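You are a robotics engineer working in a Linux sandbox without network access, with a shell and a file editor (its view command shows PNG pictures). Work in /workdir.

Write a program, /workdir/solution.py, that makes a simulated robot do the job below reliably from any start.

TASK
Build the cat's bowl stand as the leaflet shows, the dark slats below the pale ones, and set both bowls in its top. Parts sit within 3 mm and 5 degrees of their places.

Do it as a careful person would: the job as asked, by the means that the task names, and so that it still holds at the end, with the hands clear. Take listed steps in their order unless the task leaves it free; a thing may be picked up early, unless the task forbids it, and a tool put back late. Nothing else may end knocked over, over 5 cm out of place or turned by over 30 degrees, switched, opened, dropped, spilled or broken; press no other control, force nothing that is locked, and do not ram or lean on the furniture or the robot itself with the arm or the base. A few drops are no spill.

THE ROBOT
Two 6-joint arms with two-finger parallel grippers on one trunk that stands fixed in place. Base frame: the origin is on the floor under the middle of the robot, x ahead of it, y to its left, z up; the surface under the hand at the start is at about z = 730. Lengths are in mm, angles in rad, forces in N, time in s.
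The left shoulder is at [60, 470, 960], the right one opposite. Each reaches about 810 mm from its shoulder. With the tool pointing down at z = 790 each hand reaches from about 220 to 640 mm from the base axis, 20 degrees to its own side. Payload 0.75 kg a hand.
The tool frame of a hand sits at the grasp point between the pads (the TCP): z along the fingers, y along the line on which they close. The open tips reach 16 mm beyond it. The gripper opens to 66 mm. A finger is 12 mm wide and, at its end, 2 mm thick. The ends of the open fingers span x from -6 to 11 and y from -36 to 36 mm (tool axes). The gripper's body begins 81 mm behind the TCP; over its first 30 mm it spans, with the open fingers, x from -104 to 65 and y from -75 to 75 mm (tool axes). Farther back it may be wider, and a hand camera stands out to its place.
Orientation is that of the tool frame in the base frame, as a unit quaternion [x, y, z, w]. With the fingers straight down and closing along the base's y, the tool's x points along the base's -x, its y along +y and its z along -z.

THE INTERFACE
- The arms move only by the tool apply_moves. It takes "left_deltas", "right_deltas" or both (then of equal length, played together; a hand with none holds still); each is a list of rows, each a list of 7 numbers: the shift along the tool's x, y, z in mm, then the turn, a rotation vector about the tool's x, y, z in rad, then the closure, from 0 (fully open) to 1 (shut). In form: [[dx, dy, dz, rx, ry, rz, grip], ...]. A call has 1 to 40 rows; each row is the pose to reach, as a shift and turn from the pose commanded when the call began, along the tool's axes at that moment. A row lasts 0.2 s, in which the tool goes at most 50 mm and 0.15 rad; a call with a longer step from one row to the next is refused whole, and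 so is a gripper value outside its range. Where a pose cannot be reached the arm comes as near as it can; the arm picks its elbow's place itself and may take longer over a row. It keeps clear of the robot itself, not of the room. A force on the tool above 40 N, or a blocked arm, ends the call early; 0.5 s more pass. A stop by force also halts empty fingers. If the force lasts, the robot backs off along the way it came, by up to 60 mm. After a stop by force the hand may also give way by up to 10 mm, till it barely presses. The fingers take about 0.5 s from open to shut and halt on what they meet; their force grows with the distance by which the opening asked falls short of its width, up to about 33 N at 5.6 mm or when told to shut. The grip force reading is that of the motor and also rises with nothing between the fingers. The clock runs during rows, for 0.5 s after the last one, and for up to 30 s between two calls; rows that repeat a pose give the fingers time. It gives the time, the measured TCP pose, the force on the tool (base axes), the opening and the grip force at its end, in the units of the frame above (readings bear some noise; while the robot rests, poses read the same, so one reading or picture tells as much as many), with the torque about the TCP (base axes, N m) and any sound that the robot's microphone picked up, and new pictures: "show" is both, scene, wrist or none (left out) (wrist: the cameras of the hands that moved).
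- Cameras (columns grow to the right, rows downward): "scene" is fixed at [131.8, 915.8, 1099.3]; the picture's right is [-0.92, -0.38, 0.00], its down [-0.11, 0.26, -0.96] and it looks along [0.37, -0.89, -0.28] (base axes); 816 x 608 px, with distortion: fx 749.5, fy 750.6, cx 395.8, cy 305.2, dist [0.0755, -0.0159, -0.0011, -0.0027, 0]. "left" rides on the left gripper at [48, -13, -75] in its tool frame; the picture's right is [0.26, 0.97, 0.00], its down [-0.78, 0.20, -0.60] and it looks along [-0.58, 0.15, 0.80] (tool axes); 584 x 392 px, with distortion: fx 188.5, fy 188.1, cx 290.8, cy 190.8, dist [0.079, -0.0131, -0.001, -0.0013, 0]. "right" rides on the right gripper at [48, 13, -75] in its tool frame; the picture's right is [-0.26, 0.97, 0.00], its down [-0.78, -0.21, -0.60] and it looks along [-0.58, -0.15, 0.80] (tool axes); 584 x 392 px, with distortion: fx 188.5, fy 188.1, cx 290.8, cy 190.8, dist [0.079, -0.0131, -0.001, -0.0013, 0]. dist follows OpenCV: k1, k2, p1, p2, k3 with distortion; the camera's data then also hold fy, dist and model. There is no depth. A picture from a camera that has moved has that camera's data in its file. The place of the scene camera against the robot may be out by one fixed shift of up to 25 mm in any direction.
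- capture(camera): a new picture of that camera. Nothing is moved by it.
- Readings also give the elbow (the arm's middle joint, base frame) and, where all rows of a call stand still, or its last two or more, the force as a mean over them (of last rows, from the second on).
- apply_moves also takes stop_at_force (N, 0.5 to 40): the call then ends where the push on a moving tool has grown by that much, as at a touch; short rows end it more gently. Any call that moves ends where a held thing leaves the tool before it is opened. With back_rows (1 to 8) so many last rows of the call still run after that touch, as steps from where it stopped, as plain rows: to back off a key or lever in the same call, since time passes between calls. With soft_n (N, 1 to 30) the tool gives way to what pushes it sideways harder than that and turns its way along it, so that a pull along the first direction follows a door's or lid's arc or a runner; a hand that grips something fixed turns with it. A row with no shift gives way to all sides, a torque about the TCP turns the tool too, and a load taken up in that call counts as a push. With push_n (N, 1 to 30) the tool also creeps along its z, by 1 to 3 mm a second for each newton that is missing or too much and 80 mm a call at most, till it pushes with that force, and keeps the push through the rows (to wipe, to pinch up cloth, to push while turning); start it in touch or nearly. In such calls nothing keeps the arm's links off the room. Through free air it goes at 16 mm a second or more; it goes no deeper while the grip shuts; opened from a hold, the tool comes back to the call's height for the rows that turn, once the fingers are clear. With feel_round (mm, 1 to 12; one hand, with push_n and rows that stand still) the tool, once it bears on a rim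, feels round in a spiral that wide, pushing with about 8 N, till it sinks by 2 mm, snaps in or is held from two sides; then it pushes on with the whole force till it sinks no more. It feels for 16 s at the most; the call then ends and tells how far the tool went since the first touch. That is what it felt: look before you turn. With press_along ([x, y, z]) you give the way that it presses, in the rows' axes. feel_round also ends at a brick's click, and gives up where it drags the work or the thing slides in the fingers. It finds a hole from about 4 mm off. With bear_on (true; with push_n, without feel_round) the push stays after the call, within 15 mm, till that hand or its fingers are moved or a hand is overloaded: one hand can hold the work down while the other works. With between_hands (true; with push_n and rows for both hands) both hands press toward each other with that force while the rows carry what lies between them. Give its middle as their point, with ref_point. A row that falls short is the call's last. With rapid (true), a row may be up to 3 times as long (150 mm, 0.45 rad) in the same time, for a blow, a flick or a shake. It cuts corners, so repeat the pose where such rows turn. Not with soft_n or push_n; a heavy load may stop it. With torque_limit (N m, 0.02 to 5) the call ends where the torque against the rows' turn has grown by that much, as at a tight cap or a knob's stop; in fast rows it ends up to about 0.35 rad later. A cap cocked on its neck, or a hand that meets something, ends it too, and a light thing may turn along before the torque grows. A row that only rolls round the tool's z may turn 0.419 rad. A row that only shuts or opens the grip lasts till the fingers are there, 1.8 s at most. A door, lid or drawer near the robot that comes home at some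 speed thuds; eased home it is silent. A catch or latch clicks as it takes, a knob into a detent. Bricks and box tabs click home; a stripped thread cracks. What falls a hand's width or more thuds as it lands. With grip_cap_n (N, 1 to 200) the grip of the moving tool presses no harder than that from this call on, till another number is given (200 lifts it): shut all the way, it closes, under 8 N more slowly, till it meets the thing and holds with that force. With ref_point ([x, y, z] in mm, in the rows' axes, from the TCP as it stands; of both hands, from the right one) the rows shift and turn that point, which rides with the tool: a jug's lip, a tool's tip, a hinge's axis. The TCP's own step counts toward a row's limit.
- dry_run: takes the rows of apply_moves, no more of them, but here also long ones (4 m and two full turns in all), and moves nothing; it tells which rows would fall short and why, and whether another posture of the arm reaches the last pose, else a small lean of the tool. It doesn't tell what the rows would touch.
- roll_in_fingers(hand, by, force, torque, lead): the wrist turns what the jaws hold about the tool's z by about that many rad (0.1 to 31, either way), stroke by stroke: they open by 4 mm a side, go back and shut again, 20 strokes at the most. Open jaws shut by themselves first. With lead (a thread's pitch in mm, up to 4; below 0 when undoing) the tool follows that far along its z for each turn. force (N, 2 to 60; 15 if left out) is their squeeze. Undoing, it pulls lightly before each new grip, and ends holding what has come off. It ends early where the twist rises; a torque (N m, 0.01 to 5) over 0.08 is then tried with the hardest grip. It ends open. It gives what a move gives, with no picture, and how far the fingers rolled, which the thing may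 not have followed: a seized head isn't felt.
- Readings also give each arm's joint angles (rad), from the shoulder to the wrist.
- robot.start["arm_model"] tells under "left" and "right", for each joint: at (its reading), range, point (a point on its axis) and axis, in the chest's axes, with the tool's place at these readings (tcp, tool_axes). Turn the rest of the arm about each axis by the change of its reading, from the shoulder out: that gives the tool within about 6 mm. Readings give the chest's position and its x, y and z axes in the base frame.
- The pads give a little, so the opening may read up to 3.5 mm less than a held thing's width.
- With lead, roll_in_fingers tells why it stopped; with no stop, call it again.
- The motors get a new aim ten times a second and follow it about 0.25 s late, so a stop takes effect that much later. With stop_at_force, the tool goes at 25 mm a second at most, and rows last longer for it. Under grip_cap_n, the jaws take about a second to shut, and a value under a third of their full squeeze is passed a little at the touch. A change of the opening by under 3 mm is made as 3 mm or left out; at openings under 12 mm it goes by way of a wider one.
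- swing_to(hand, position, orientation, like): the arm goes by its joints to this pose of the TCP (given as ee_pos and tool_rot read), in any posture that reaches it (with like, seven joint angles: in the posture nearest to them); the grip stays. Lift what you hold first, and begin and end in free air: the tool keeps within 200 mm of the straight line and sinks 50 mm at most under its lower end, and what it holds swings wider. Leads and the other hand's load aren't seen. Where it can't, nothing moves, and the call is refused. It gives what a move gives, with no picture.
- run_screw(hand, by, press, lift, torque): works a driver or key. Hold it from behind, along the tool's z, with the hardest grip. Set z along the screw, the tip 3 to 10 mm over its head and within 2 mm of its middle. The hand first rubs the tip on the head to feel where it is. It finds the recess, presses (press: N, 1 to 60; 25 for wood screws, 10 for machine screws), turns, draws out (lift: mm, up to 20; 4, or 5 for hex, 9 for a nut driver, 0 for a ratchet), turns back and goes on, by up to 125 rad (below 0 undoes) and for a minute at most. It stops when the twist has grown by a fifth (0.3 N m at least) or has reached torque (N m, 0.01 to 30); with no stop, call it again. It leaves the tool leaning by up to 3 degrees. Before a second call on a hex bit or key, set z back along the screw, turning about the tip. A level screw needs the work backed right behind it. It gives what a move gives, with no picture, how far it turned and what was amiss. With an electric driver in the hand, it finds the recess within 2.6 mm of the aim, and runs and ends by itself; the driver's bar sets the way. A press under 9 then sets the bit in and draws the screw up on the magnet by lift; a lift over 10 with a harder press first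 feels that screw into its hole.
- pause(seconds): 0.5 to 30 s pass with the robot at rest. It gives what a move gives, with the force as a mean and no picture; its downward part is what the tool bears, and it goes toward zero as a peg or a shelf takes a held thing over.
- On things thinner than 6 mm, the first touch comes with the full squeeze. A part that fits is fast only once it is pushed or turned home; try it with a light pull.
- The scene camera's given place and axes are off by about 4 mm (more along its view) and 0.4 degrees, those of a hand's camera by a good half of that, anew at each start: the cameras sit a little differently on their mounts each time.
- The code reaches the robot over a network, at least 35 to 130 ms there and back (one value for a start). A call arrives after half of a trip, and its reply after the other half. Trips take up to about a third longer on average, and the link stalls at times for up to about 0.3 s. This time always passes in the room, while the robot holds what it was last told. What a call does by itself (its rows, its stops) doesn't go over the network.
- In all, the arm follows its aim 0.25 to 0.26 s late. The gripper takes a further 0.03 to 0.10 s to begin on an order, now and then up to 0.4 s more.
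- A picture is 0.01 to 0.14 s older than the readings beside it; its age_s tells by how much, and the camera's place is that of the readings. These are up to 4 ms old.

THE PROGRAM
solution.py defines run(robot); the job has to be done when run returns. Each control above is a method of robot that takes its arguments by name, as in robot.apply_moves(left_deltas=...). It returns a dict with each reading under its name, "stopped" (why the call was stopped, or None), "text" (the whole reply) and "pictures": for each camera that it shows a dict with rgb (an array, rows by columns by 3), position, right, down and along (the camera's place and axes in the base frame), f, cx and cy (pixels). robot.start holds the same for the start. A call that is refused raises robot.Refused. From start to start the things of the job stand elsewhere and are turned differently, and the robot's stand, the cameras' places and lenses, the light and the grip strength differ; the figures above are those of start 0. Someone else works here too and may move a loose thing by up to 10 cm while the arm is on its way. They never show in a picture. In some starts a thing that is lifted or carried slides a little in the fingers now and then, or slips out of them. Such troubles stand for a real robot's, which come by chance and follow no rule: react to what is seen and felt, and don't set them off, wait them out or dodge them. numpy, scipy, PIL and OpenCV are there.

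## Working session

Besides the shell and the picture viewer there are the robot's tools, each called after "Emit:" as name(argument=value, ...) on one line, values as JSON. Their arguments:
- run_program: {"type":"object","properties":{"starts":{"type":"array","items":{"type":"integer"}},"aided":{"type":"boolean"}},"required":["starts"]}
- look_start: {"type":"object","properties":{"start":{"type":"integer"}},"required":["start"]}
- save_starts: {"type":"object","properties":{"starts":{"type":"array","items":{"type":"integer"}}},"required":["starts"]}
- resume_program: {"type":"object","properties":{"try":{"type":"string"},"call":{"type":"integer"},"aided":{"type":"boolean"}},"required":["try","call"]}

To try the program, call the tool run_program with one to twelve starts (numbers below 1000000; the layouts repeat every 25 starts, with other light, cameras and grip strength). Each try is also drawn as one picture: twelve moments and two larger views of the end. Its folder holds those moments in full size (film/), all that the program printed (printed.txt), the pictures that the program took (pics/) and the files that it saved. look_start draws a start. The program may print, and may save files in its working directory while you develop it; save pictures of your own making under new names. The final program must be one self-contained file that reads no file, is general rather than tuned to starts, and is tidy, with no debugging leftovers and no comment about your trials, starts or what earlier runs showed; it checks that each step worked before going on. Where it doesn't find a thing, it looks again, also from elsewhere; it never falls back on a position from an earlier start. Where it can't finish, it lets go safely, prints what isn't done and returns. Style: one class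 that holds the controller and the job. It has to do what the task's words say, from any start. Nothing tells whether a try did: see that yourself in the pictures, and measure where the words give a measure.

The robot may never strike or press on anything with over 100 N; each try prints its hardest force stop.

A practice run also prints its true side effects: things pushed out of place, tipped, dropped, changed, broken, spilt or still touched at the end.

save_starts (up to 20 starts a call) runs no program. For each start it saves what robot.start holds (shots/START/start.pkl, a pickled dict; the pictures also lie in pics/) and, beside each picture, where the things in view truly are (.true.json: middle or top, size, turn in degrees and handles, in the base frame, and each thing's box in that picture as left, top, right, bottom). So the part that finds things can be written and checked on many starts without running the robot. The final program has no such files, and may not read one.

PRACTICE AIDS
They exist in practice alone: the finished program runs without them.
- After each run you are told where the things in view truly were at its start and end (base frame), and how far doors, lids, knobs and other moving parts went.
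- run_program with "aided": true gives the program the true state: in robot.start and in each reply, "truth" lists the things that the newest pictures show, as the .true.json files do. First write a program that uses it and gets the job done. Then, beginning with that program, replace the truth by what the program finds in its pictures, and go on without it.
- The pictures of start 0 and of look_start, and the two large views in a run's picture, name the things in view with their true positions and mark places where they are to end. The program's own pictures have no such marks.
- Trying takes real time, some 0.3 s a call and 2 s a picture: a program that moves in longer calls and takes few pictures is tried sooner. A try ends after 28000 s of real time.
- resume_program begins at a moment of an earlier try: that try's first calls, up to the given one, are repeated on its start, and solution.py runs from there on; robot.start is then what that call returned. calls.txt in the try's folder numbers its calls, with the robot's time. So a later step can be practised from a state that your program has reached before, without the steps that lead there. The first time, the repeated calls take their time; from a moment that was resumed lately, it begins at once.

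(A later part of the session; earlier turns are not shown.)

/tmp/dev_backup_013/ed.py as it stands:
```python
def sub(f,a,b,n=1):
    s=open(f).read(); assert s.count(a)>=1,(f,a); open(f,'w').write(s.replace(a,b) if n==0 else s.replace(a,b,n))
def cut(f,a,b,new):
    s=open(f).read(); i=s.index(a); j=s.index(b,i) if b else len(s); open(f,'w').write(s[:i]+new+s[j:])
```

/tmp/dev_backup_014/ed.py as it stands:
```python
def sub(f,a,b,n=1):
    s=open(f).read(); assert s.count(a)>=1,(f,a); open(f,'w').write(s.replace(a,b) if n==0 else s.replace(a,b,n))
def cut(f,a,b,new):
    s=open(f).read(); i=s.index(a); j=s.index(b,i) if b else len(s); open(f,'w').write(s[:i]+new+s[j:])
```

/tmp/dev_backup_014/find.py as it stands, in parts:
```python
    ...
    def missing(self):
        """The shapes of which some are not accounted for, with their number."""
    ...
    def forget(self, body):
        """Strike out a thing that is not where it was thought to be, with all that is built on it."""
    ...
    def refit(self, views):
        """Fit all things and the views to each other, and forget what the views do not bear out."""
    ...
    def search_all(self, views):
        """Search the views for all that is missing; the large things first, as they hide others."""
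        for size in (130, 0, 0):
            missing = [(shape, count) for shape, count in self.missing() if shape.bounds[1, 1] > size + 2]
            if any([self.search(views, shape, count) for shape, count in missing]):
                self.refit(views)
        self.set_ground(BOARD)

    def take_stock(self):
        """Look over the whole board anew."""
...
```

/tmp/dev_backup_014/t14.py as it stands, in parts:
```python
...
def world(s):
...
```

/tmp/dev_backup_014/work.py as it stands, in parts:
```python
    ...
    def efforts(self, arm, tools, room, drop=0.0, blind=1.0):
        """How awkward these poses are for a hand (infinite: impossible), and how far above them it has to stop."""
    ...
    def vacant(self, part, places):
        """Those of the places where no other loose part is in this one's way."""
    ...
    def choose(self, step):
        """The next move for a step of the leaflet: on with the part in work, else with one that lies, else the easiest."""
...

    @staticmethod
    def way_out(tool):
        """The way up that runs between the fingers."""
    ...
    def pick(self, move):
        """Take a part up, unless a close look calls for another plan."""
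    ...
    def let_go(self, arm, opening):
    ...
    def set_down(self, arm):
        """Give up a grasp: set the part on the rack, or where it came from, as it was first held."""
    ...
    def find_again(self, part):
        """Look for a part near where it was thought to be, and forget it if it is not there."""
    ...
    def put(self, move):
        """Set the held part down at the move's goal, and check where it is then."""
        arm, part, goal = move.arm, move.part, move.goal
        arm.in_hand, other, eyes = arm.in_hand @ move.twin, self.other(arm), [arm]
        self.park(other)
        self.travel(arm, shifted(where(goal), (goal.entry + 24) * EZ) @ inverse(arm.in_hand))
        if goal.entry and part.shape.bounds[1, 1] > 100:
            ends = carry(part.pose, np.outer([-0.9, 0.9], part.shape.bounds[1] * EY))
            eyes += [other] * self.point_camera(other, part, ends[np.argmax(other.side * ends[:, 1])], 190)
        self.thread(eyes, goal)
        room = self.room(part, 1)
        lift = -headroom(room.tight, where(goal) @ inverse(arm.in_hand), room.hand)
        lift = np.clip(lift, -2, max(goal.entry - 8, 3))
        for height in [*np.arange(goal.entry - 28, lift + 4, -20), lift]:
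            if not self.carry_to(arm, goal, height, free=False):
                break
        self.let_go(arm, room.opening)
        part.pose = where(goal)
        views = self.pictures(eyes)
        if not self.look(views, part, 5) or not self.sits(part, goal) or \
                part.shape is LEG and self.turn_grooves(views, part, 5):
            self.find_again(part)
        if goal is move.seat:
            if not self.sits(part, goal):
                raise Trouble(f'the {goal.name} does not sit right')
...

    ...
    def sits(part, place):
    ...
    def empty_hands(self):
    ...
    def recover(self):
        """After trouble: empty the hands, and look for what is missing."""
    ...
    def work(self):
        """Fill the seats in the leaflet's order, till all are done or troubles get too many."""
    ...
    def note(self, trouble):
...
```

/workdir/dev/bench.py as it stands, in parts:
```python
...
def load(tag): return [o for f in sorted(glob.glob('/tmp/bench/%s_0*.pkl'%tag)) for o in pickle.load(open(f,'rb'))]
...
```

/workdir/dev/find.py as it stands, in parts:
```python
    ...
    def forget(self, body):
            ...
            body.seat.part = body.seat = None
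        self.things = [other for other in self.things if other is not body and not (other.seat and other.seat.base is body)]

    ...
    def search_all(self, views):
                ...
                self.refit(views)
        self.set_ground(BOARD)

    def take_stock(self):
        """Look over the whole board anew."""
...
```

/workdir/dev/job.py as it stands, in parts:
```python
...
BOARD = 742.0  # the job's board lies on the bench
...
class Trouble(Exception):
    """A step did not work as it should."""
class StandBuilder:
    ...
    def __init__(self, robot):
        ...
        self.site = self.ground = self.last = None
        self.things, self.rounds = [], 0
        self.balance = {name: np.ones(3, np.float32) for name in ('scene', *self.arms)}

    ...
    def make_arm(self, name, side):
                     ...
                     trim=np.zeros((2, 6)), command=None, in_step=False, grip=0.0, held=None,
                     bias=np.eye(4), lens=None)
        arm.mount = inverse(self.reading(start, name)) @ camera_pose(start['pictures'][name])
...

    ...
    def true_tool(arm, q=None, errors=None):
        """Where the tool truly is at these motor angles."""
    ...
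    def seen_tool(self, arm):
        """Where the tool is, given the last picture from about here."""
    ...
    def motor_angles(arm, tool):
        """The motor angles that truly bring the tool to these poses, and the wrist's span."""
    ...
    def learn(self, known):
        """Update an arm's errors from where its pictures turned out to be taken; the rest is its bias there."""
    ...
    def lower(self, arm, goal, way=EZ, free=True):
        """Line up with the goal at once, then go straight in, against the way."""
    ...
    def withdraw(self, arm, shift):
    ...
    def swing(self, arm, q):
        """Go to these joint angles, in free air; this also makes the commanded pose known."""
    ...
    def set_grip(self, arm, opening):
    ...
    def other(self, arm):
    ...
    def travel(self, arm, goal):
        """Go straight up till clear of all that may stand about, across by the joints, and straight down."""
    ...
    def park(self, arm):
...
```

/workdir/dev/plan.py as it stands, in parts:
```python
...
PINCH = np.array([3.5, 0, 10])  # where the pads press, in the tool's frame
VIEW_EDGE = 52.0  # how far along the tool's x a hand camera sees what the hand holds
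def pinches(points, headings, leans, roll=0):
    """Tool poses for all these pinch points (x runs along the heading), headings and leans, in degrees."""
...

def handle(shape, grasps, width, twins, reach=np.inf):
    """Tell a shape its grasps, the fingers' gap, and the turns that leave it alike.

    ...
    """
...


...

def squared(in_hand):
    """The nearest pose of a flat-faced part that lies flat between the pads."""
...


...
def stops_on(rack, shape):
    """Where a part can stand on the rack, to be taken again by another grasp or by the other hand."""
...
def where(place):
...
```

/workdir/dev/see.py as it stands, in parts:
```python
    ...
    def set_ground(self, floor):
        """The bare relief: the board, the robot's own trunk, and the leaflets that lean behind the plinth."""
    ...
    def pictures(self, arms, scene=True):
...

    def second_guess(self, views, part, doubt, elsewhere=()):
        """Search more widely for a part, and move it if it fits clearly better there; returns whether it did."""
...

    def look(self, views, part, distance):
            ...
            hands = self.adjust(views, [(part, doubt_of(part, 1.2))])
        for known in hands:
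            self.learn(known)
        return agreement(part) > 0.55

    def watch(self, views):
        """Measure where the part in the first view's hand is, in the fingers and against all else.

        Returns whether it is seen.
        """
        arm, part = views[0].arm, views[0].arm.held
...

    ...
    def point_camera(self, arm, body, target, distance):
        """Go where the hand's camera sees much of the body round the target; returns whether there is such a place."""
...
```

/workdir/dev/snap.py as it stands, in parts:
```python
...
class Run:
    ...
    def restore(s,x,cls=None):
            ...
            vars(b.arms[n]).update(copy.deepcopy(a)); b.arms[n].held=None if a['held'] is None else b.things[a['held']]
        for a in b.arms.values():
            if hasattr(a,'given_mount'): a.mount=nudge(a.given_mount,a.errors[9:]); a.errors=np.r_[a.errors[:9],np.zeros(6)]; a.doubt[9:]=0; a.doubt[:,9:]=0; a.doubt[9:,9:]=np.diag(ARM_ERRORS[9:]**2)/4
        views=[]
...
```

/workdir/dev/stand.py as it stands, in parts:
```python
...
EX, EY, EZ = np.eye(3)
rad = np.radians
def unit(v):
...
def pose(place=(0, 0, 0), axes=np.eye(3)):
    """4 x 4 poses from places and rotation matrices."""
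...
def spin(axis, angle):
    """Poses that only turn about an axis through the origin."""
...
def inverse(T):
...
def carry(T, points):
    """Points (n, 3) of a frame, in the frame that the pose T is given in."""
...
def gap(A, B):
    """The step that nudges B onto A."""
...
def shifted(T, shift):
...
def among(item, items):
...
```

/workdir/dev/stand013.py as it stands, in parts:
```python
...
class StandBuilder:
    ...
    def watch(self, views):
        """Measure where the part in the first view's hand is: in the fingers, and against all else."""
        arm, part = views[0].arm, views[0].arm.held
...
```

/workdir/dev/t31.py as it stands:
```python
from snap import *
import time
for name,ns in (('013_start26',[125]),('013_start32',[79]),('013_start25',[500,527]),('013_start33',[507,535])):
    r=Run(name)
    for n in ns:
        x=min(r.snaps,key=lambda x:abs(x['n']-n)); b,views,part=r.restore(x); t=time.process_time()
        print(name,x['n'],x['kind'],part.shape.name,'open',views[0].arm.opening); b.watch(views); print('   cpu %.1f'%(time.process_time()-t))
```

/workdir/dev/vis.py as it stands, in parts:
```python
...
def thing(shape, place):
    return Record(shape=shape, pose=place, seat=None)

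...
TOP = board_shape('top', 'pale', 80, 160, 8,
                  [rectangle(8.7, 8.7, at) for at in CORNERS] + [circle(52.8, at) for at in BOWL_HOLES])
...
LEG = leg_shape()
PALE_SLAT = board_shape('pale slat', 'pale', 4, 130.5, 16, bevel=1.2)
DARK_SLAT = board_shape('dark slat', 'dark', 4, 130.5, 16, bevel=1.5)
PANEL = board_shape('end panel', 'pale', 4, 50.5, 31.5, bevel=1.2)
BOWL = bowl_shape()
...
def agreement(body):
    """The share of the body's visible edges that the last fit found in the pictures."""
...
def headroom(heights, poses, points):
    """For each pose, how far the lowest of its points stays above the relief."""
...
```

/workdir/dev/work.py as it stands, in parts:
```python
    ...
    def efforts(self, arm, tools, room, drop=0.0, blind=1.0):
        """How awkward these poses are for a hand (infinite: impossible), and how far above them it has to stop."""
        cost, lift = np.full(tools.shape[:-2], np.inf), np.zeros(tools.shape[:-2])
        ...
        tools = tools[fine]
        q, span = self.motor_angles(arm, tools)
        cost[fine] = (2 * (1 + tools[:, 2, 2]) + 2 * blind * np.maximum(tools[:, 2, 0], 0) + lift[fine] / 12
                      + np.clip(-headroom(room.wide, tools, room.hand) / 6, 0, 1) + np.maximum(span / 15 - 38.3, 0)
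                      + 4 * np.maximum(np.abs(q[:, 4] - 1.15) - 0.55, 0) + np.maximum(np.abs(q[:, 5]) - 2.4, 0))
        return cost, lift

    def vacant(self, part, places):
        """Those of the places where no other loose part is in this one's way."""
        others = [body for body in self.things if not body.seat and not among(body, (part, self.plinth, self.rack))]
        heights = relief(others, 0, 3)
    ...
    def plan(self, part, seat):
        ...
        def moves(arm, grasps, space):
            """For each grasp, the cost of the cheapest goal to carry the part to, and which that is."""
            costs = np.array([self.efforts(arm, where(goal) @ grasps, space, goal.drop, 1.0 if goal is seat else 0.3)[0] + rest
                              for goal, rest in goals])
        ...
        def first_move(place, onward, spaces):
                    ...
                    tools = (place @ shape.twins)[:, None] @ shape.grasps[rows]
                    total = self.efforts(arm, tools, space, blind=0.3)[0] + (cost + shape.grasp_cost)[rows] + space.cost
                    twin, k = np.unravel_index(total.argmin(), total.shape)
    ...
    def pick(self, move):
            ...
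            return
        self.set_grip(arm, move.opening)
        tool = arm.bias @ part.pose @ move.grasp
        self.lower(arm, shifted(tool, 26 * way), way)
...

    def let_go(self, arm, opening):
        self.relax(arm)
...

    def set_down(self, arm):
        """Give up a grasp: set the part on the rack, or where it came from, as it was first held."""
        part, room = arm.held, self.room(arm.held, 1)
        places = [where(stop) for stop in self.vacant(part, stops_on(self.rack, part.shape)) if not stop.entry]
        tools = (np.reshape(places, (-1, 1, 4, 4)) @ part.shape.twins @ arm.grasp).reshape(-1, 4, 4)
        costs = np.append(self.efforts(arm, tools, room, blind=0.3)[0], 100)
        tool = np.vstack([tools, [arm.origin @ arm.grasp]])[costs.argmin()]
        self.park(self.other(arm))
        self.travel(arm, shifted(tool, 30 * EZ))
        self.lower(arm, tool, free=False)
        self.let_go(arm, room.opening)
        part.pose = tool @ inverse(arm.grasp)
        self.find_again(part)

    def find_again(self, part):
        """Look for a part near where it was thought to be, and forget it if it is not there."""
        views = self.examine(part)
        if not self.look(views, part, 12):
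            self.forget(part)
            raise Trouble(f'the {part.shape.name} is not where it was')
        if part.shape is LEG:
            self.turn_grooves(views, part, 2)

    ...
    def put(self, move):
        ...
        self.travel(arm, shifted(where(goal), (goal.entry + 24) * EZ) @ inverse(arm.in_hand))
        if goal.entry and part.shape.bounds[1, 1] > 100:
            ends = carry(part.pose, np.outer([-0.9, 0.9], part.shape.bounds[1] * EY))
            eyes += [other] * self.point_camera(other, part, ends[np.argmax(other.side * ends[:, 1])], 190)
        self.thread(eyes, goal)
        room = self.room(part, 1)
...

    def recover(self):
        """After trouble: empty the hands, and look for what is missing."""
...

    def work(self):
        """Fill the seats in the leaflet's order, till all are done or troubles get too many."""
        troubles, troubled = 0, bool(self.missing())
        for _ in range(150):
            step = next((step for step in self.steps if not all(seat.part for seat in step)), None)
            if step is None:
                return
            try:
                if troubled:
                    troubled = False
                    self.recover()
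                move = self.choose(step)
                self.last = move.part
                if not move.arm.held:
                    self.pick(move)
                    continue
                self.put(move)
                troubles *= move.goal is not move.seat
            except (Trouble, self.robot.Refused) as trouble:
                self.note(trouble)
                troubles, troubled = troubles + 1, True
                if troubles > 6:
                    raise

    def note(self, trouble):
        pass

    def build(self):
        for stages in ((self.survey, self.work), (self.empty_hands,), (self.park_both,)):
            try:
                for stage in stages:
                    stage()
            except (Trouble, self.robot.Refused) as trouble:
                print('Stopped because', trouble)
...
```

```bash
cd /workdir/dev; cat > /tmp/e3.py <<'EOF'
from ed import *
# grasps
cut('plan.py','def handle(','def squared(','''def handle(shape, grasps, width, twins, reach=np.inf, sight=6.0):
    """Tell a shape its grasps, the fingers' gap, and the turns that leave it alike.

    A grasp costs more as it lies off the shape's middle, by 1 at the reach, and as more of the shape lies
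    behind the hand camera's view, by the worth of its sight.
    """
    pinch = carry(grasps, PINCH[None])[:, 0]
    unseen = np.mean(carry(inverse(grasps), shape.points)[..., 0] > VIEW_EDGE, 1)
    shape.grasps, shape.width, shape.twins = grasps, width, np.array(twins)
    shape.grasp_cost = np.sum((pinch / reach) ** 2, 1) + sight * (unseen - unseen.min()) + \\
        0.3 * (np.sum(pinch * grasps[:, :3, 2], 1) > 0)


HALF_TURNS = [np.eye(4), *spin(np.eye(3), np.pi)]
SLAT_GRASPS = pinches([(x, 0, z) for x in range(-110, 111, 10) for z in (1, 8)], [90, 270], range(-60, 61, 5))
handle(LEG, pinches([(x, 0, z) for x in (-9.5, -5, 0, 5, 9.5) for z in (-19, -7, 7, 19)], [0, 90, 180, 270],
                    np.arange(-180, 180, 7.5)), 28.0, [np.eye(4), spin(unit([1, 1, 0]), np.pi)], (7, 7, 26))
handle(DARK_SLAT, SLAT_GRASPS, 8.0, HALF_TURNS, (90, 90, 9))
handle(PALE_SLAT, SLAT_GRASPS, 8.0, HALF_TURNS, (90, 90, 9))
handle(PANEL, pinches([(x, 0, z) for x in range(-20, 21, 10) for z in (10, 20)], [90, 270], range(-60, 61, 5)),
       8.0, HALF_TURNS, (25, 25, 22))
handle(TOP, pinches([(-0.7, 0, -2)], [0, 180], range(-45, 46, 3)), 29.0, HALF_TURNS, sight=0)
# The outer finger slants from the bowl's flange to its wall; in any other grasp the bowl would swing.
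handle(BOWL, np.concatenate([pinches([(0, 47.2 * side, -8.0)], range(0, 360, 15), range(-30, 26, 5), -32 * side)
                             for side in (-1, 1)]), 9.0, spin(EZ, rad(np.arange(0, 360, 15))))


''')
# state
sub('job.py',"self.things, self.rounds = [], 0","self.things, self.rounds, self.stale = [], 0, False")
sub('job.py',"bias=np.eye(4), lens=None)","bias=np.eye(4), lens=None, shunned=np.zeros((0, 4, 4)))")
sub('find.py',"        self.things = [other for other in self.things if other is not body and","        self.stale = True\n        self.things = [other for other in self.things if other is not body and")
sub('find.py',"        self.set_ground(BOARD)\n","        self.set_ground(BOARD)\n        self.stale = False\n")
# moved things
sub('see.py','''    def second_guess(''','''    def conclude(self, hands, part):
        """Learn from a fit about a part, and forget the other things that it showed to be gone."""
        gone = [body for body in self.things
                if body is not part and body.support[:, 0].sum() > 80 and agreement(body) < 0.3]
        for body in gone:
            self.forget(body)
        if among(self.plinth, gone):
            raise Trouble('the plinth has been moved')
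        for known in hands:
            self.learn(known)

    def second_guess(''')
sub('see.py','''        for known in hands:
            self.learn(known)
        return agreement(part) > 0.55
''','''        self.conclude(hands, part)
        return agreement(part) > 0.55
''')
sub('see.py','''against all else.

        Returns whether it is seen.
        """''','''against all else."""''')
sub('see.py','''        for known in hands:
            self.learn(known)
        return agreement(part) > 0.5
''','''        self.conclude(hands, part)
        if agreement(part) < 0.3 or part.shape is TOP and abs(part.pose[2, 2]) < np.cos(rad(10)):
            raise Trouble(f'the {part.shape.name} is not held well')
''')
# efforts
sub('work.py','''        q, span = self.motor_angles(arm, tools)
        cost[fine] = (2 * (1 + tools[:, 2, 2]) + 2 * blind * np.maximum(tools[:, 2, 0], 0) + lift[fine] / 12
                      + np.clip(-headroom(room.wide, tools, room.hand) / 6, 0, 1) + np.maximum(span / 15 - 38.3, 0)
                      + 4 * np.maximum(np.abs(q[:, 4] - 1.15) - 0.55, 0) + np.maximum(np.abs(q[:, 5]) - 2.4, 0))
        return cost, lift
''','''        q, span = self.motor_angles(arm, tools)
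        slant = 2 * (1 + tools[:, 2, 2]) + 2 * blind * np.maximum(tools[:, 2, 0], 0)
        crowding = lift[fine] / 12 + np.clip(-headroom(room.wide, tools, room.hand) / 6, 0, 1)
        strain = np.maximum(span / 15 - 38.3, 0) + 4 * np.maximum(np.abs(q[:, 4] - 1.15) - 0.55, 0) + \\
            np.maximum(np.abs(q[:, 5]) - 2.4, 0) + np.clip((230 - tools[:, 0, 3] + arm.tool * tools[:, 0, 2]) / 30, 0, 1.5)
        unlike = np.sum(((tools[:, None] - arm.shunned) / (0.3, 0.3, 0.3, 50)) ** 2, (2, 3))
        cost[fine] = slant + crowding + strain + 3 * np.exp(-unlike).sum(1)
        return cost
''')
sub('work.py','''"""How awkward these poses are for a hand (infinite: impossible), and how far above them it has to stop."""''','''"""How awkward these poses are for a hand that may stop drop mm above them; infinite where impossible."""''')
sub('work.py',"1.0 if goal is seat else 0.3)[0] + rest","1.0 if goal is seat else 0.3) + rest")
sub('work.py',"blind=0.3)[0] + (cost","blind=0.3) + (cost")
# pick
cut('work.py',"        self.set_grip(arm, move.opening)\n        tool = arm.bias","    def let_go(",'''        if not self.close_on(move, arm.bias @ part.pose @ move.grasp, way):
            self.let_go(arm, move.opening)
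            self.find_again(part)
            raise Trouble(f'the fingers missed the {part.shape.name}')
        arm.held, arm.in_hand = part, inverse(self.seen_tool(arm)) @ part.pose
        arm.grasp, arm.origin = move.grasp, part.pose
        arm.in_hand[1, 3] = inverse(move.grasp)[1, 3]
        self.withdraw(arm, 40 * EZ)
        self.watch(self.pictures([arm], scene=False))

    def close_on(self, move, tool, way):
        """Go in to the grasp and shut the fingers; returns whether they hold the part there.

        The top hangs level only by the very middle of its bridge, where that is narrowest.
        """
        arm, shape = move.arm, move.part.shape
        self.set_grip(arm, move.opening)
        self.lower(arm, shifted(tool, 26 * way), way)
        for attempt, along in enumerate((0, -2, 2, 0)):
            if attempt:
                self.set_grip(arm, move.opening)
            self.lower(arm, shifted(tool, along * np.cross(tool[:3, 1], EZ)), way, free=False)
            if gap(self.true_tool(arm), tool)[:3] @ way > 5.5:
                return False
            self.set_grip(arm, 0)
            if shape is not TOP or arm.opening < shape.width + 0.85:
                break
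        return abs(arm.opening + 1 - shape.width) < 4.5

''')
cut('work.py','    def set_down(','    def find_again(','''    def set_down(self, arm):
        """Give up a grasp: set the part gently where it came from or on the rack, whichever is handier."""
        part, room = arm.held, self.room(arm.held, 1)
        grasp = arm.grasp if part.shape is TOP else inverse(arm.in_hand)
        stops = [where(stop) for stop in self.vacant(part, stops_on(self.rack, part.shape)) if not stop.entry]
        tools = np.array([arm.origin, *stops])[:, None] @ part.shape.twins @ grasp
        costs = self.efforts(arm, tools, room, blind=0.3)
        costs[0] = np.minimum(costs[0] + 3, 100)
        costs += np.linalg.norm(gap(tools, self.true_tool(arm)) * np.repeat([0.01, 3], 3), axis=-1)
        tool = tools[np.unravel_index(costs.argmin(), costs.shape)]
        if np.linalg.norm(gap(tool, self.true_tool(arm))[:2]) > 20:
            self.park(self.other(arm))
            self.travel(arm, shifted(tool, 45 * EZ))
        for height in [*np.arange(min(gap(self.true_tool(arm), tool)[2] - 8, 40), 3, -8), -1]:
            self.lower(arm, shifted(tool, height * EZ), free=False)
            if gap(self.true_tool(arm), tool)[2] > height + 4.5:
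                break
        self.let_go(arm, room.opening)
        part.pose = tool @ inverse(grasp)
        self.find_again(part)

''')
sub('work.py','''        if goal.entry and part.shape.bounds[1, 1] > 100:
            ends = carry(part.pose, np.outer([-0.9, 0.9], part.shape.bounds[1] * EY))
            eyes += [other] * self.point_camera(other, part, ends[np.argmax(other.side * ends[:, 1])], 190)
''','''        if goal.entry and not among(part.shape, (LEG, BOWL)):
            ends = carry(part.pose, np.outer([-0.9, 0, 0.9], part.shape.bounds[1] * EY))
            long = part.shape is not PANEL
            target = ends[np.argmax(other.side * ends[:, 1]) if long else 1]
            eyes += [other] * self.point_camera(other, part, target, 190 if long else 260)
''')
cut('work.py','    def recover(','    def note(','''    def work(self):
        """Fill the seats in the leaflet's order, till all are done or troubles get too many."""
        troubles, troubled = 0, True
        for _ in range(150):
            step, aim = next((step for step in self.steps if not all(seat.part for seat in step)), None), None
            if step is None:
                return
            try:
                if troubled:
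                    troubled = False
                    self.empty_hands()
                    self.stale = bool(self.missing())
                if self.stale and not any(arm.held for arm in self.arms.values()):
                    self.take_stock()
                    continue
                move = self.choose(step)
                self.last = move.part
                if move.arm.held:
                    aim = where(move.goal) @ inverse(move.arm.in_hand @ move.twin)
                    self.put(move)
                    troubles *= move.goal is not move.seat
                else:
                    aim = move.part.pose @ move.twin @ move.grasp
                    self.pick(move)
            except (Trouble, self.robot.Refused) as trouble:
                self.note(trouble)
                troubles, troubled = troubles + 1, True
                if troubles > 8:
                    raise
                if aim is not None:
                    move.arm.shunned = np.vstack([move.arm.shunned, [aim]])

''')
sub('snap.py',"        for a in b.arms.values():\n","        for o in b.things: o.support=np.zeros((1,2))\n        for a in b.arms.values():\n")
sub('vis.py',"return Record(shape=shape, pose=place, seat=None)","return Record(shape=shape, pose=place, seat=None, support=np.zeros((1, 2)))")
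EOF
PYTHONPATH=. python /tmp/e3.py; python build.py; cat t14.py; cat par.sh
```

```text
"""Plan whole builds offline from cached surveys: t14.py [-v] starts..."""
from t9 import *
exec(open('tracer.py').read())
class R:
    Refused=Exception
    def __init__(s,n): s.start=pickle.load(open(f'/workdir/shots/{n}/start.pkl','rb'))
SH={s.name:s for s,_ in KIT}; SH.update(dark=DARK_SLAT,pale=PALE_SLAT,panel=PANEL)
def world(s):
    b=StandBuilder(R(s)); th,vs,ar=pickle.load(open(f'/workdir/v/found{s}.pkl','rb'))
    for n,p in th:
        o={'plinth':b.plinth,'rack':b.rack}.get(n) or thing(SH[n],p); o.pose=p; b.things.append(o)
    for k,(e,d) in ar.items(): b.arms[k].errors=e
    b.site=b.plinth.pose; b.set_ground(BOARD); return b
if __name__=='__main__':
  V='-v' in sys.argv
  for s in [int(a) for a in sys.argv[1:] if a!='-v']:
    b=world(s); t=time.time(); out=[]
    for step in b.steps:
        while not all(x.part for x in step):
            try: m=b.choose(step)
            except Trouble as e: out.append('\n  NO PLAN %s'%e); break
            part=b.last=m.part; part.pose=part.pose@m.twin; pk=carry(m.grasp,PINCH[None])[0]
            if V or m.cost>6 and m.goal is m.seat or m.cost>11 or part.shape is LEG and m.goal is not m.seat: out.append('\n  %s %.1f: %s %s %s>%s %s'%(m.seat.name,m.cost,m.arm.name[0],pk.round().astype(int),tl(part.pose@m.grasp),tl(where(m.goal)@m.grasp),'' if m.goal is m.seat else 'rack'))
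            part.pose=where(m.goal)
            if m.goal is m.seat: part.seat,m.seat.part=m.seat,part
    print(s,round(time.time()-t),''.join(out),flush=True)
#!/bin/bash
export OMP_NUM_THREADS=1 OPENBLAS_NUM_THREADS=1
cd /workdir/dev; python build.py
python $1 0 3 5 10 12 > ../v/o1.txt 2>&1 &
python $1 13 14 17 18 22 > ../v/o2.txt 2>&1; wait; cat ../v/o1.txt ../v/o2.txt
```

```bash
cd /workdir/dev; cat > /tmp/e4.py <<'EOF'
from ed import *
cut('work.py',"        if goal is move.seat:\n            if not self.sits","    @staticmethod\n    def sits",'''        self.tick_off()
        if goal is move.seat and not goal.part:
            raise Trouble(f'the {goal.name} does not sit right')

    def tick_off(self):
        """Count the seats as filled in which a part is seen to sit."""
        for seat in self.seats:
            for part in self.things:
                if part.shape is seat.shape and not part.seat and not seat.part and self.sits(part, seat):
                    seat.part, part.seat = part, seat

''')
sub('find.py',"        self.refit(views)\n        self.search_all(views)\n","        self.refit(views)\n        self.search_all(views)\n        self.tick_off()\n")
EOF
PYTHONPATH=. python /tmp/e4.py; time ./par.sh t14.py; python t14.py -v 0
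```

```text
0 14 
  far left leg 9.6: l [  5   0 -19] h97/l-37>h0/l52 
3 13 
  far dark slat 11.2: r [  0 -70   1] h0/l4>h90/l4 rack
5 6 
  far right leg 6.9: l [ 0  0 19] h-92/l40>h89/l-14 rack
10 13 
  far right leg 13.2: l [0 0 7] h-179/l0>h90/l0 rack
  far right leg 7.9: r [0 0 7] h90/l52>h-89/l-37 rack
  far dark slat 11.8: r [  0 -70   1] h0/l0>h90/l0 rack
12 12 
  far right leg 9.8: l [ 0 -5  7] h-174/l-53>h-89/l60 rack
  far dark slat 11.4: r [  0 -70   1] h0/l0>h90/l0 rack
13 14 
  far dark slat 12.7: r [  0 -70   1] h0/l4>h89/l4 rack
  far dark slat 6.8: l [ 0 80  8] h-90/l55>h-90/l54 
14 7 
17 46 
  far right leg 9.0: r [ 0  0 -7] h-170/l-45>h90/l59 rack
  NO PLAN no leg is found within reach
  far dark slat 11.8: r [  0 -70   1] h0/l0>h90/l0 rack
18 13 
  far dark slat 11.6: r [  0 -70   1] h0/l0>h89/l0 rack
22 7 
  far right leg 7.9: l [0 0 7] h7/l-21>h0/l45 rack
0 14 
  far right leg 2.6: r [0 0 7] h158/l-37>h0/l52 
  far left leg 9.6: l [  5   0 -19] h97/l-37>h0/l52 
  near right leg 0.1: r [0 0 7] h159/l7>h0/l7 
  near left leg 0.1: l [0 0 7] h-115/l0>h-90/l0 
  far dark slat 10.4: r [  0 -70   1] h0/l4>h89/l4 rack
  far dark slat 4.4: l [ 0 80  1] h-90/l35>h-90/l35 
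  near dark slat 3.6: r [  0 -90   8] h0/l14>h89/l15 
  far pale slat 8.7: r [  0 -70   1] h0/l0>h89/l0 rack
  far pale slat 2.7: l [ 0 80  1] h-90/l45>h-90/l45 
  near pale slat 2.1: r [  0 -80   1] h0/l24>h89/l25 
  right end panel 6.3: l [ 0 10 10] h0/l0>h-90/l0 rack
  right end panel 0.9: r [ 0 10 10] h89/l19>h0/l20 
  left end panel 0.4: l [ 0 10 10] h0/l0>h0/l0 
  top 0.8: l [-1  0 -2] h-90/l29>h0/l29 
  right bowl 2.8: r [-46 -12  -8] h0/l0>h-75/l0 
  left bowl 9.0: r [-33 -33  -8] h-15/l0>h-45/l0 rack
  left bowl 2.8: l [-47   0  -8] h-90/l0>h-90/l0 
real	1m28.070s
user	2m13.906s
sys	0m9.409s
```

```bash
cd /workdir/dev; cat > t32.py <<'EOF'
from t14 import *
b=world(17)
for o in b.things:
    if o.shape is LEG or 'slat' in o.shape.name or o.shape.name in('rack','plinth'): print(o.shape.name,o.pose[:3,3].round(1),'z',o.pose[:3,2].round(2),'x',o.pose[:3,0].round(2),'y',o.pose[:3,1].round(2))
th,vs,ar=pickle.load(open(f'/workdir/v/found17.pkl','rb'))
print(type(vs))
EOF
python t32.py; python - <<'EOF'
import json,glob
for f in glob.glob('/workdir/shots/17/pics/*scene*.true.json'):
    for t in json.load(open(f)) if isinstance(json.load(open(f)),list) else json.load(open(f))['things']:
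        if 'leg' in t['name'] or 'slat' in t['name']: print(t)
EOF
ls ../runs/008_start17 ../runs/008_start17/pics | head -40
```

```text
plinth [551.4  60.6 755. ] z [0. 0. 1.] x [1.   0.01 0.  ] y [-0.01  1.    0.  ]
rack [401.3  59.5 749.8] z [-0.  0.  1.] x [1.   0.01 0.  ] y [-0.01  1.   -0.  ]
leg [ 458. -116.  756.] z [-0.99  0.15 -0.  ] x [-0.15 -0.99  0.01] y [0.   0.01 1.  ]
leg [463.4  35.2 777.3] z [0.95 0.18 0.26] x [ 0.17 -0.98  0.05] y [ 0.27  0.   -0.96]
leg [342.1  79.9 788.7] z [-0.  0.  1.] x [0.75 0.66 0.  ] y [-0.66  0.75 -0.  ]
leg [338.2 173.  788.8] z [ 0. -0.  1.] x [0.75 0.66 0.  ] y [-0.66  0.75  0.  ]
dark slat [ 507.8 -140.6  758.3] z [-0.   -0.11  0.99] x [-0.01  0.99  0.11] y [-1.   -0.01 -0.  ]
dark slat [ 508.7 -208.1  757.4] z [-0.   -0.01  1.  ] x [-0.01  1.    0.01] y [-1.   -0.01 -0.  ]
pale slat [ 508.5 -241.8  757.8] z [-0.  0.  1.] x [-0.01  1.   -0.  ] y [-1.   -0.01 -0.  ]
pale slat [ 508.2 -173.8  757.8] z [-0. -0.  1.] x [-0.01  1.    0.  ] y [-1.   -0.01 -0.  ]
<class 'list'>
{'name': 'grooved leg', 'centre': [348.0, 176.0, 789.0], 'size': [28.0, 28.0, 94.0], 'yaw': 41.0, 'tilt': 0, 'foot_top_z': [742.0, 836.0], 'box': [255, 263, 284, 326]}
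{'name': 'grooved leg', 'centre': [472.0, 37.0, 777.0], 'size': [28.0, 28.0, 94.0], 'yaw': -81.0, 'tilt': 75, 'foot_top_z': [751.0, 804.0], 'box': [360, 300, 419, 345]}
{'name': 'grooved leg', 'centre': [351.0, 83.0, 789.0], 'size': [28.0, 28.0, 94.0], 'yaw': 41.0, 'tilt': 0, 'foot_top_z': [742.0, 836.0], 'box': [280, 285, 310, 353]}
{'name': 'grooved leg', 'centre': [465.0, -114.0, 756.0], 'size': [28.0, 28.0, 94.0], 'yaw': 83.0, 'tilt': 90, 'foot_top_z': [742.0, 770.0], 'box': [404, 367, 476, 396]}
{'name': 'dark side slat', 'centre': [515.0, -139.0, 758.0], 'size': [261.0, 8.0, 32.0], 'yaw': 0.0, 'tilt': 7, 'foot_top_z': [742.0, 774.0], 'box': [391, 351, 574, 423]}
{'name': 'dark side slat', 'centre': [515.0, -206.0, 758.0], 'size': [261.0, 8.0, 32.0], 'yaw': 0.0, 'tilt': 0, 'foot_top_z': [742.0, 774.0], 'box': [419, 373, 609, 454]}
{'name': 'pale side slat', 'centre': [515.0, -172.0, 758.0], 'size': [261.0, 8.0, 32.0], 'yaw': 0.0, 'tilt': 0, 'foot_top_z': [742.0, 774.0], 'box': [405, 361, 590, 439]}
{'name': 'pale side slat', 'centre': [515.0, -240.0, 758.0], 'size': [261.0, 8.0, 32.0], 'yaw': 0.0, 'tilt': 0, 'foot_top_z': [742.0, 774.0], 'box': [435, 386, 629, 472]}
../runs/008_start17:
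calls.pkl
calls.txt
film
film.png
pics
printed.txt
solution.py
trace.txt

../runs/008_start17/pics:
000_left.json
000_left.png
000_right.json
000_right.png
000_scene.json
000_scene.png
003_scene.json
003_scene.png
005_left.json
005_left.png
008_left.json
008_left.png
010_left.json
010_left.png
013_left.json
013_left.png
015_left.json
015_left.png
017_left.json
017_left.png
020_left.json
020_left.png
022_left.json
022_left.png
025_left.json
025_left.png
029_right.json
029_right.png
031_right.json
```

```bash
cd /workdir/dev; python - <<'EOF'
from ed import *
sub('plan.py',"for z in (-19, -7, 7, 19)]","for z in (-27, -18, -7, 7, 18, 27)]")
EOF
python build.py; time python t14.py -v 17
```

```text
17 22 
  far right leg 9.0: r [ 0  0 -7] h-170/l-45>h90/l59 rack
  far right leg 1.6: r [ 0  0 18] h0/l37>h0/l37 
  far left leg 16.1: r [ 0 10 27] h-8/l30>h-89/l-59 rack
  far left leg 0.4: l [0 0 7] h0/l22>h0/l22 
  near right leg 0.2: r [0 0 7] h41/l15>h0/l15 
  near left leg 0.1: l [0 0 7] h41/l0>h-89/l0 
  far dark slat 11.8: r [  0 -70   1] h0/l0>h90/l0 rack
  far dark slat 5.9: l [ 0 80  1] h-89/l50>h-89/l50 
  near dark slat 2.5: r [  0 -80   1] h0/l15>h90/l15 
  far pale slat 9.1: r [  0 -70   1] h0/l0>h90/l0 rack
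  far pale slat 3.2: l [ 0 80  1] h-89/l45>h-89/l45 
  near pale slat 2.1: r [  0 -90   1] h0/l20>h90/l20 
  right end panel 6.1: l [ 0 10 10] h0/l0>h-89/l0 rack
  right end panel 0.7: r [ 0 10 10] h90/l19>h0/l20 
  left end panel 0.4: l [ 0 10 10] h0/l0>h0/l0 
  top 0.9: l [-1  0 -2] h-89/l32>h0/l33 
  right bowl 2.6: r [-24 -41  -8] h0/l0>h150/l0 
  left bowl 8.9: r [  0 -47  -8] h15/l0>h0/l0 rack
  left bowl 2.8: l [-24  41  -8] h-14/l0>h30/l0 
real	0m22.236s
user	0m20.378s
sys	0m1.679s
```

```bash
cd /workdir/dev
python build.py dev build; python -m pyflakes stand.py 2>/dev/null | head; python t31.py 2>&1 | tail -5
```

```text
                                                                              ~~~~~~~^^^^^^^
  File "<string>", line 84, in watch
  File "/workdir/dev/stand.py", line 1354, in watch
    raise Trouble(f'the {part.shape.name} is not held well')
stand.Trouble: the top is not held well
```

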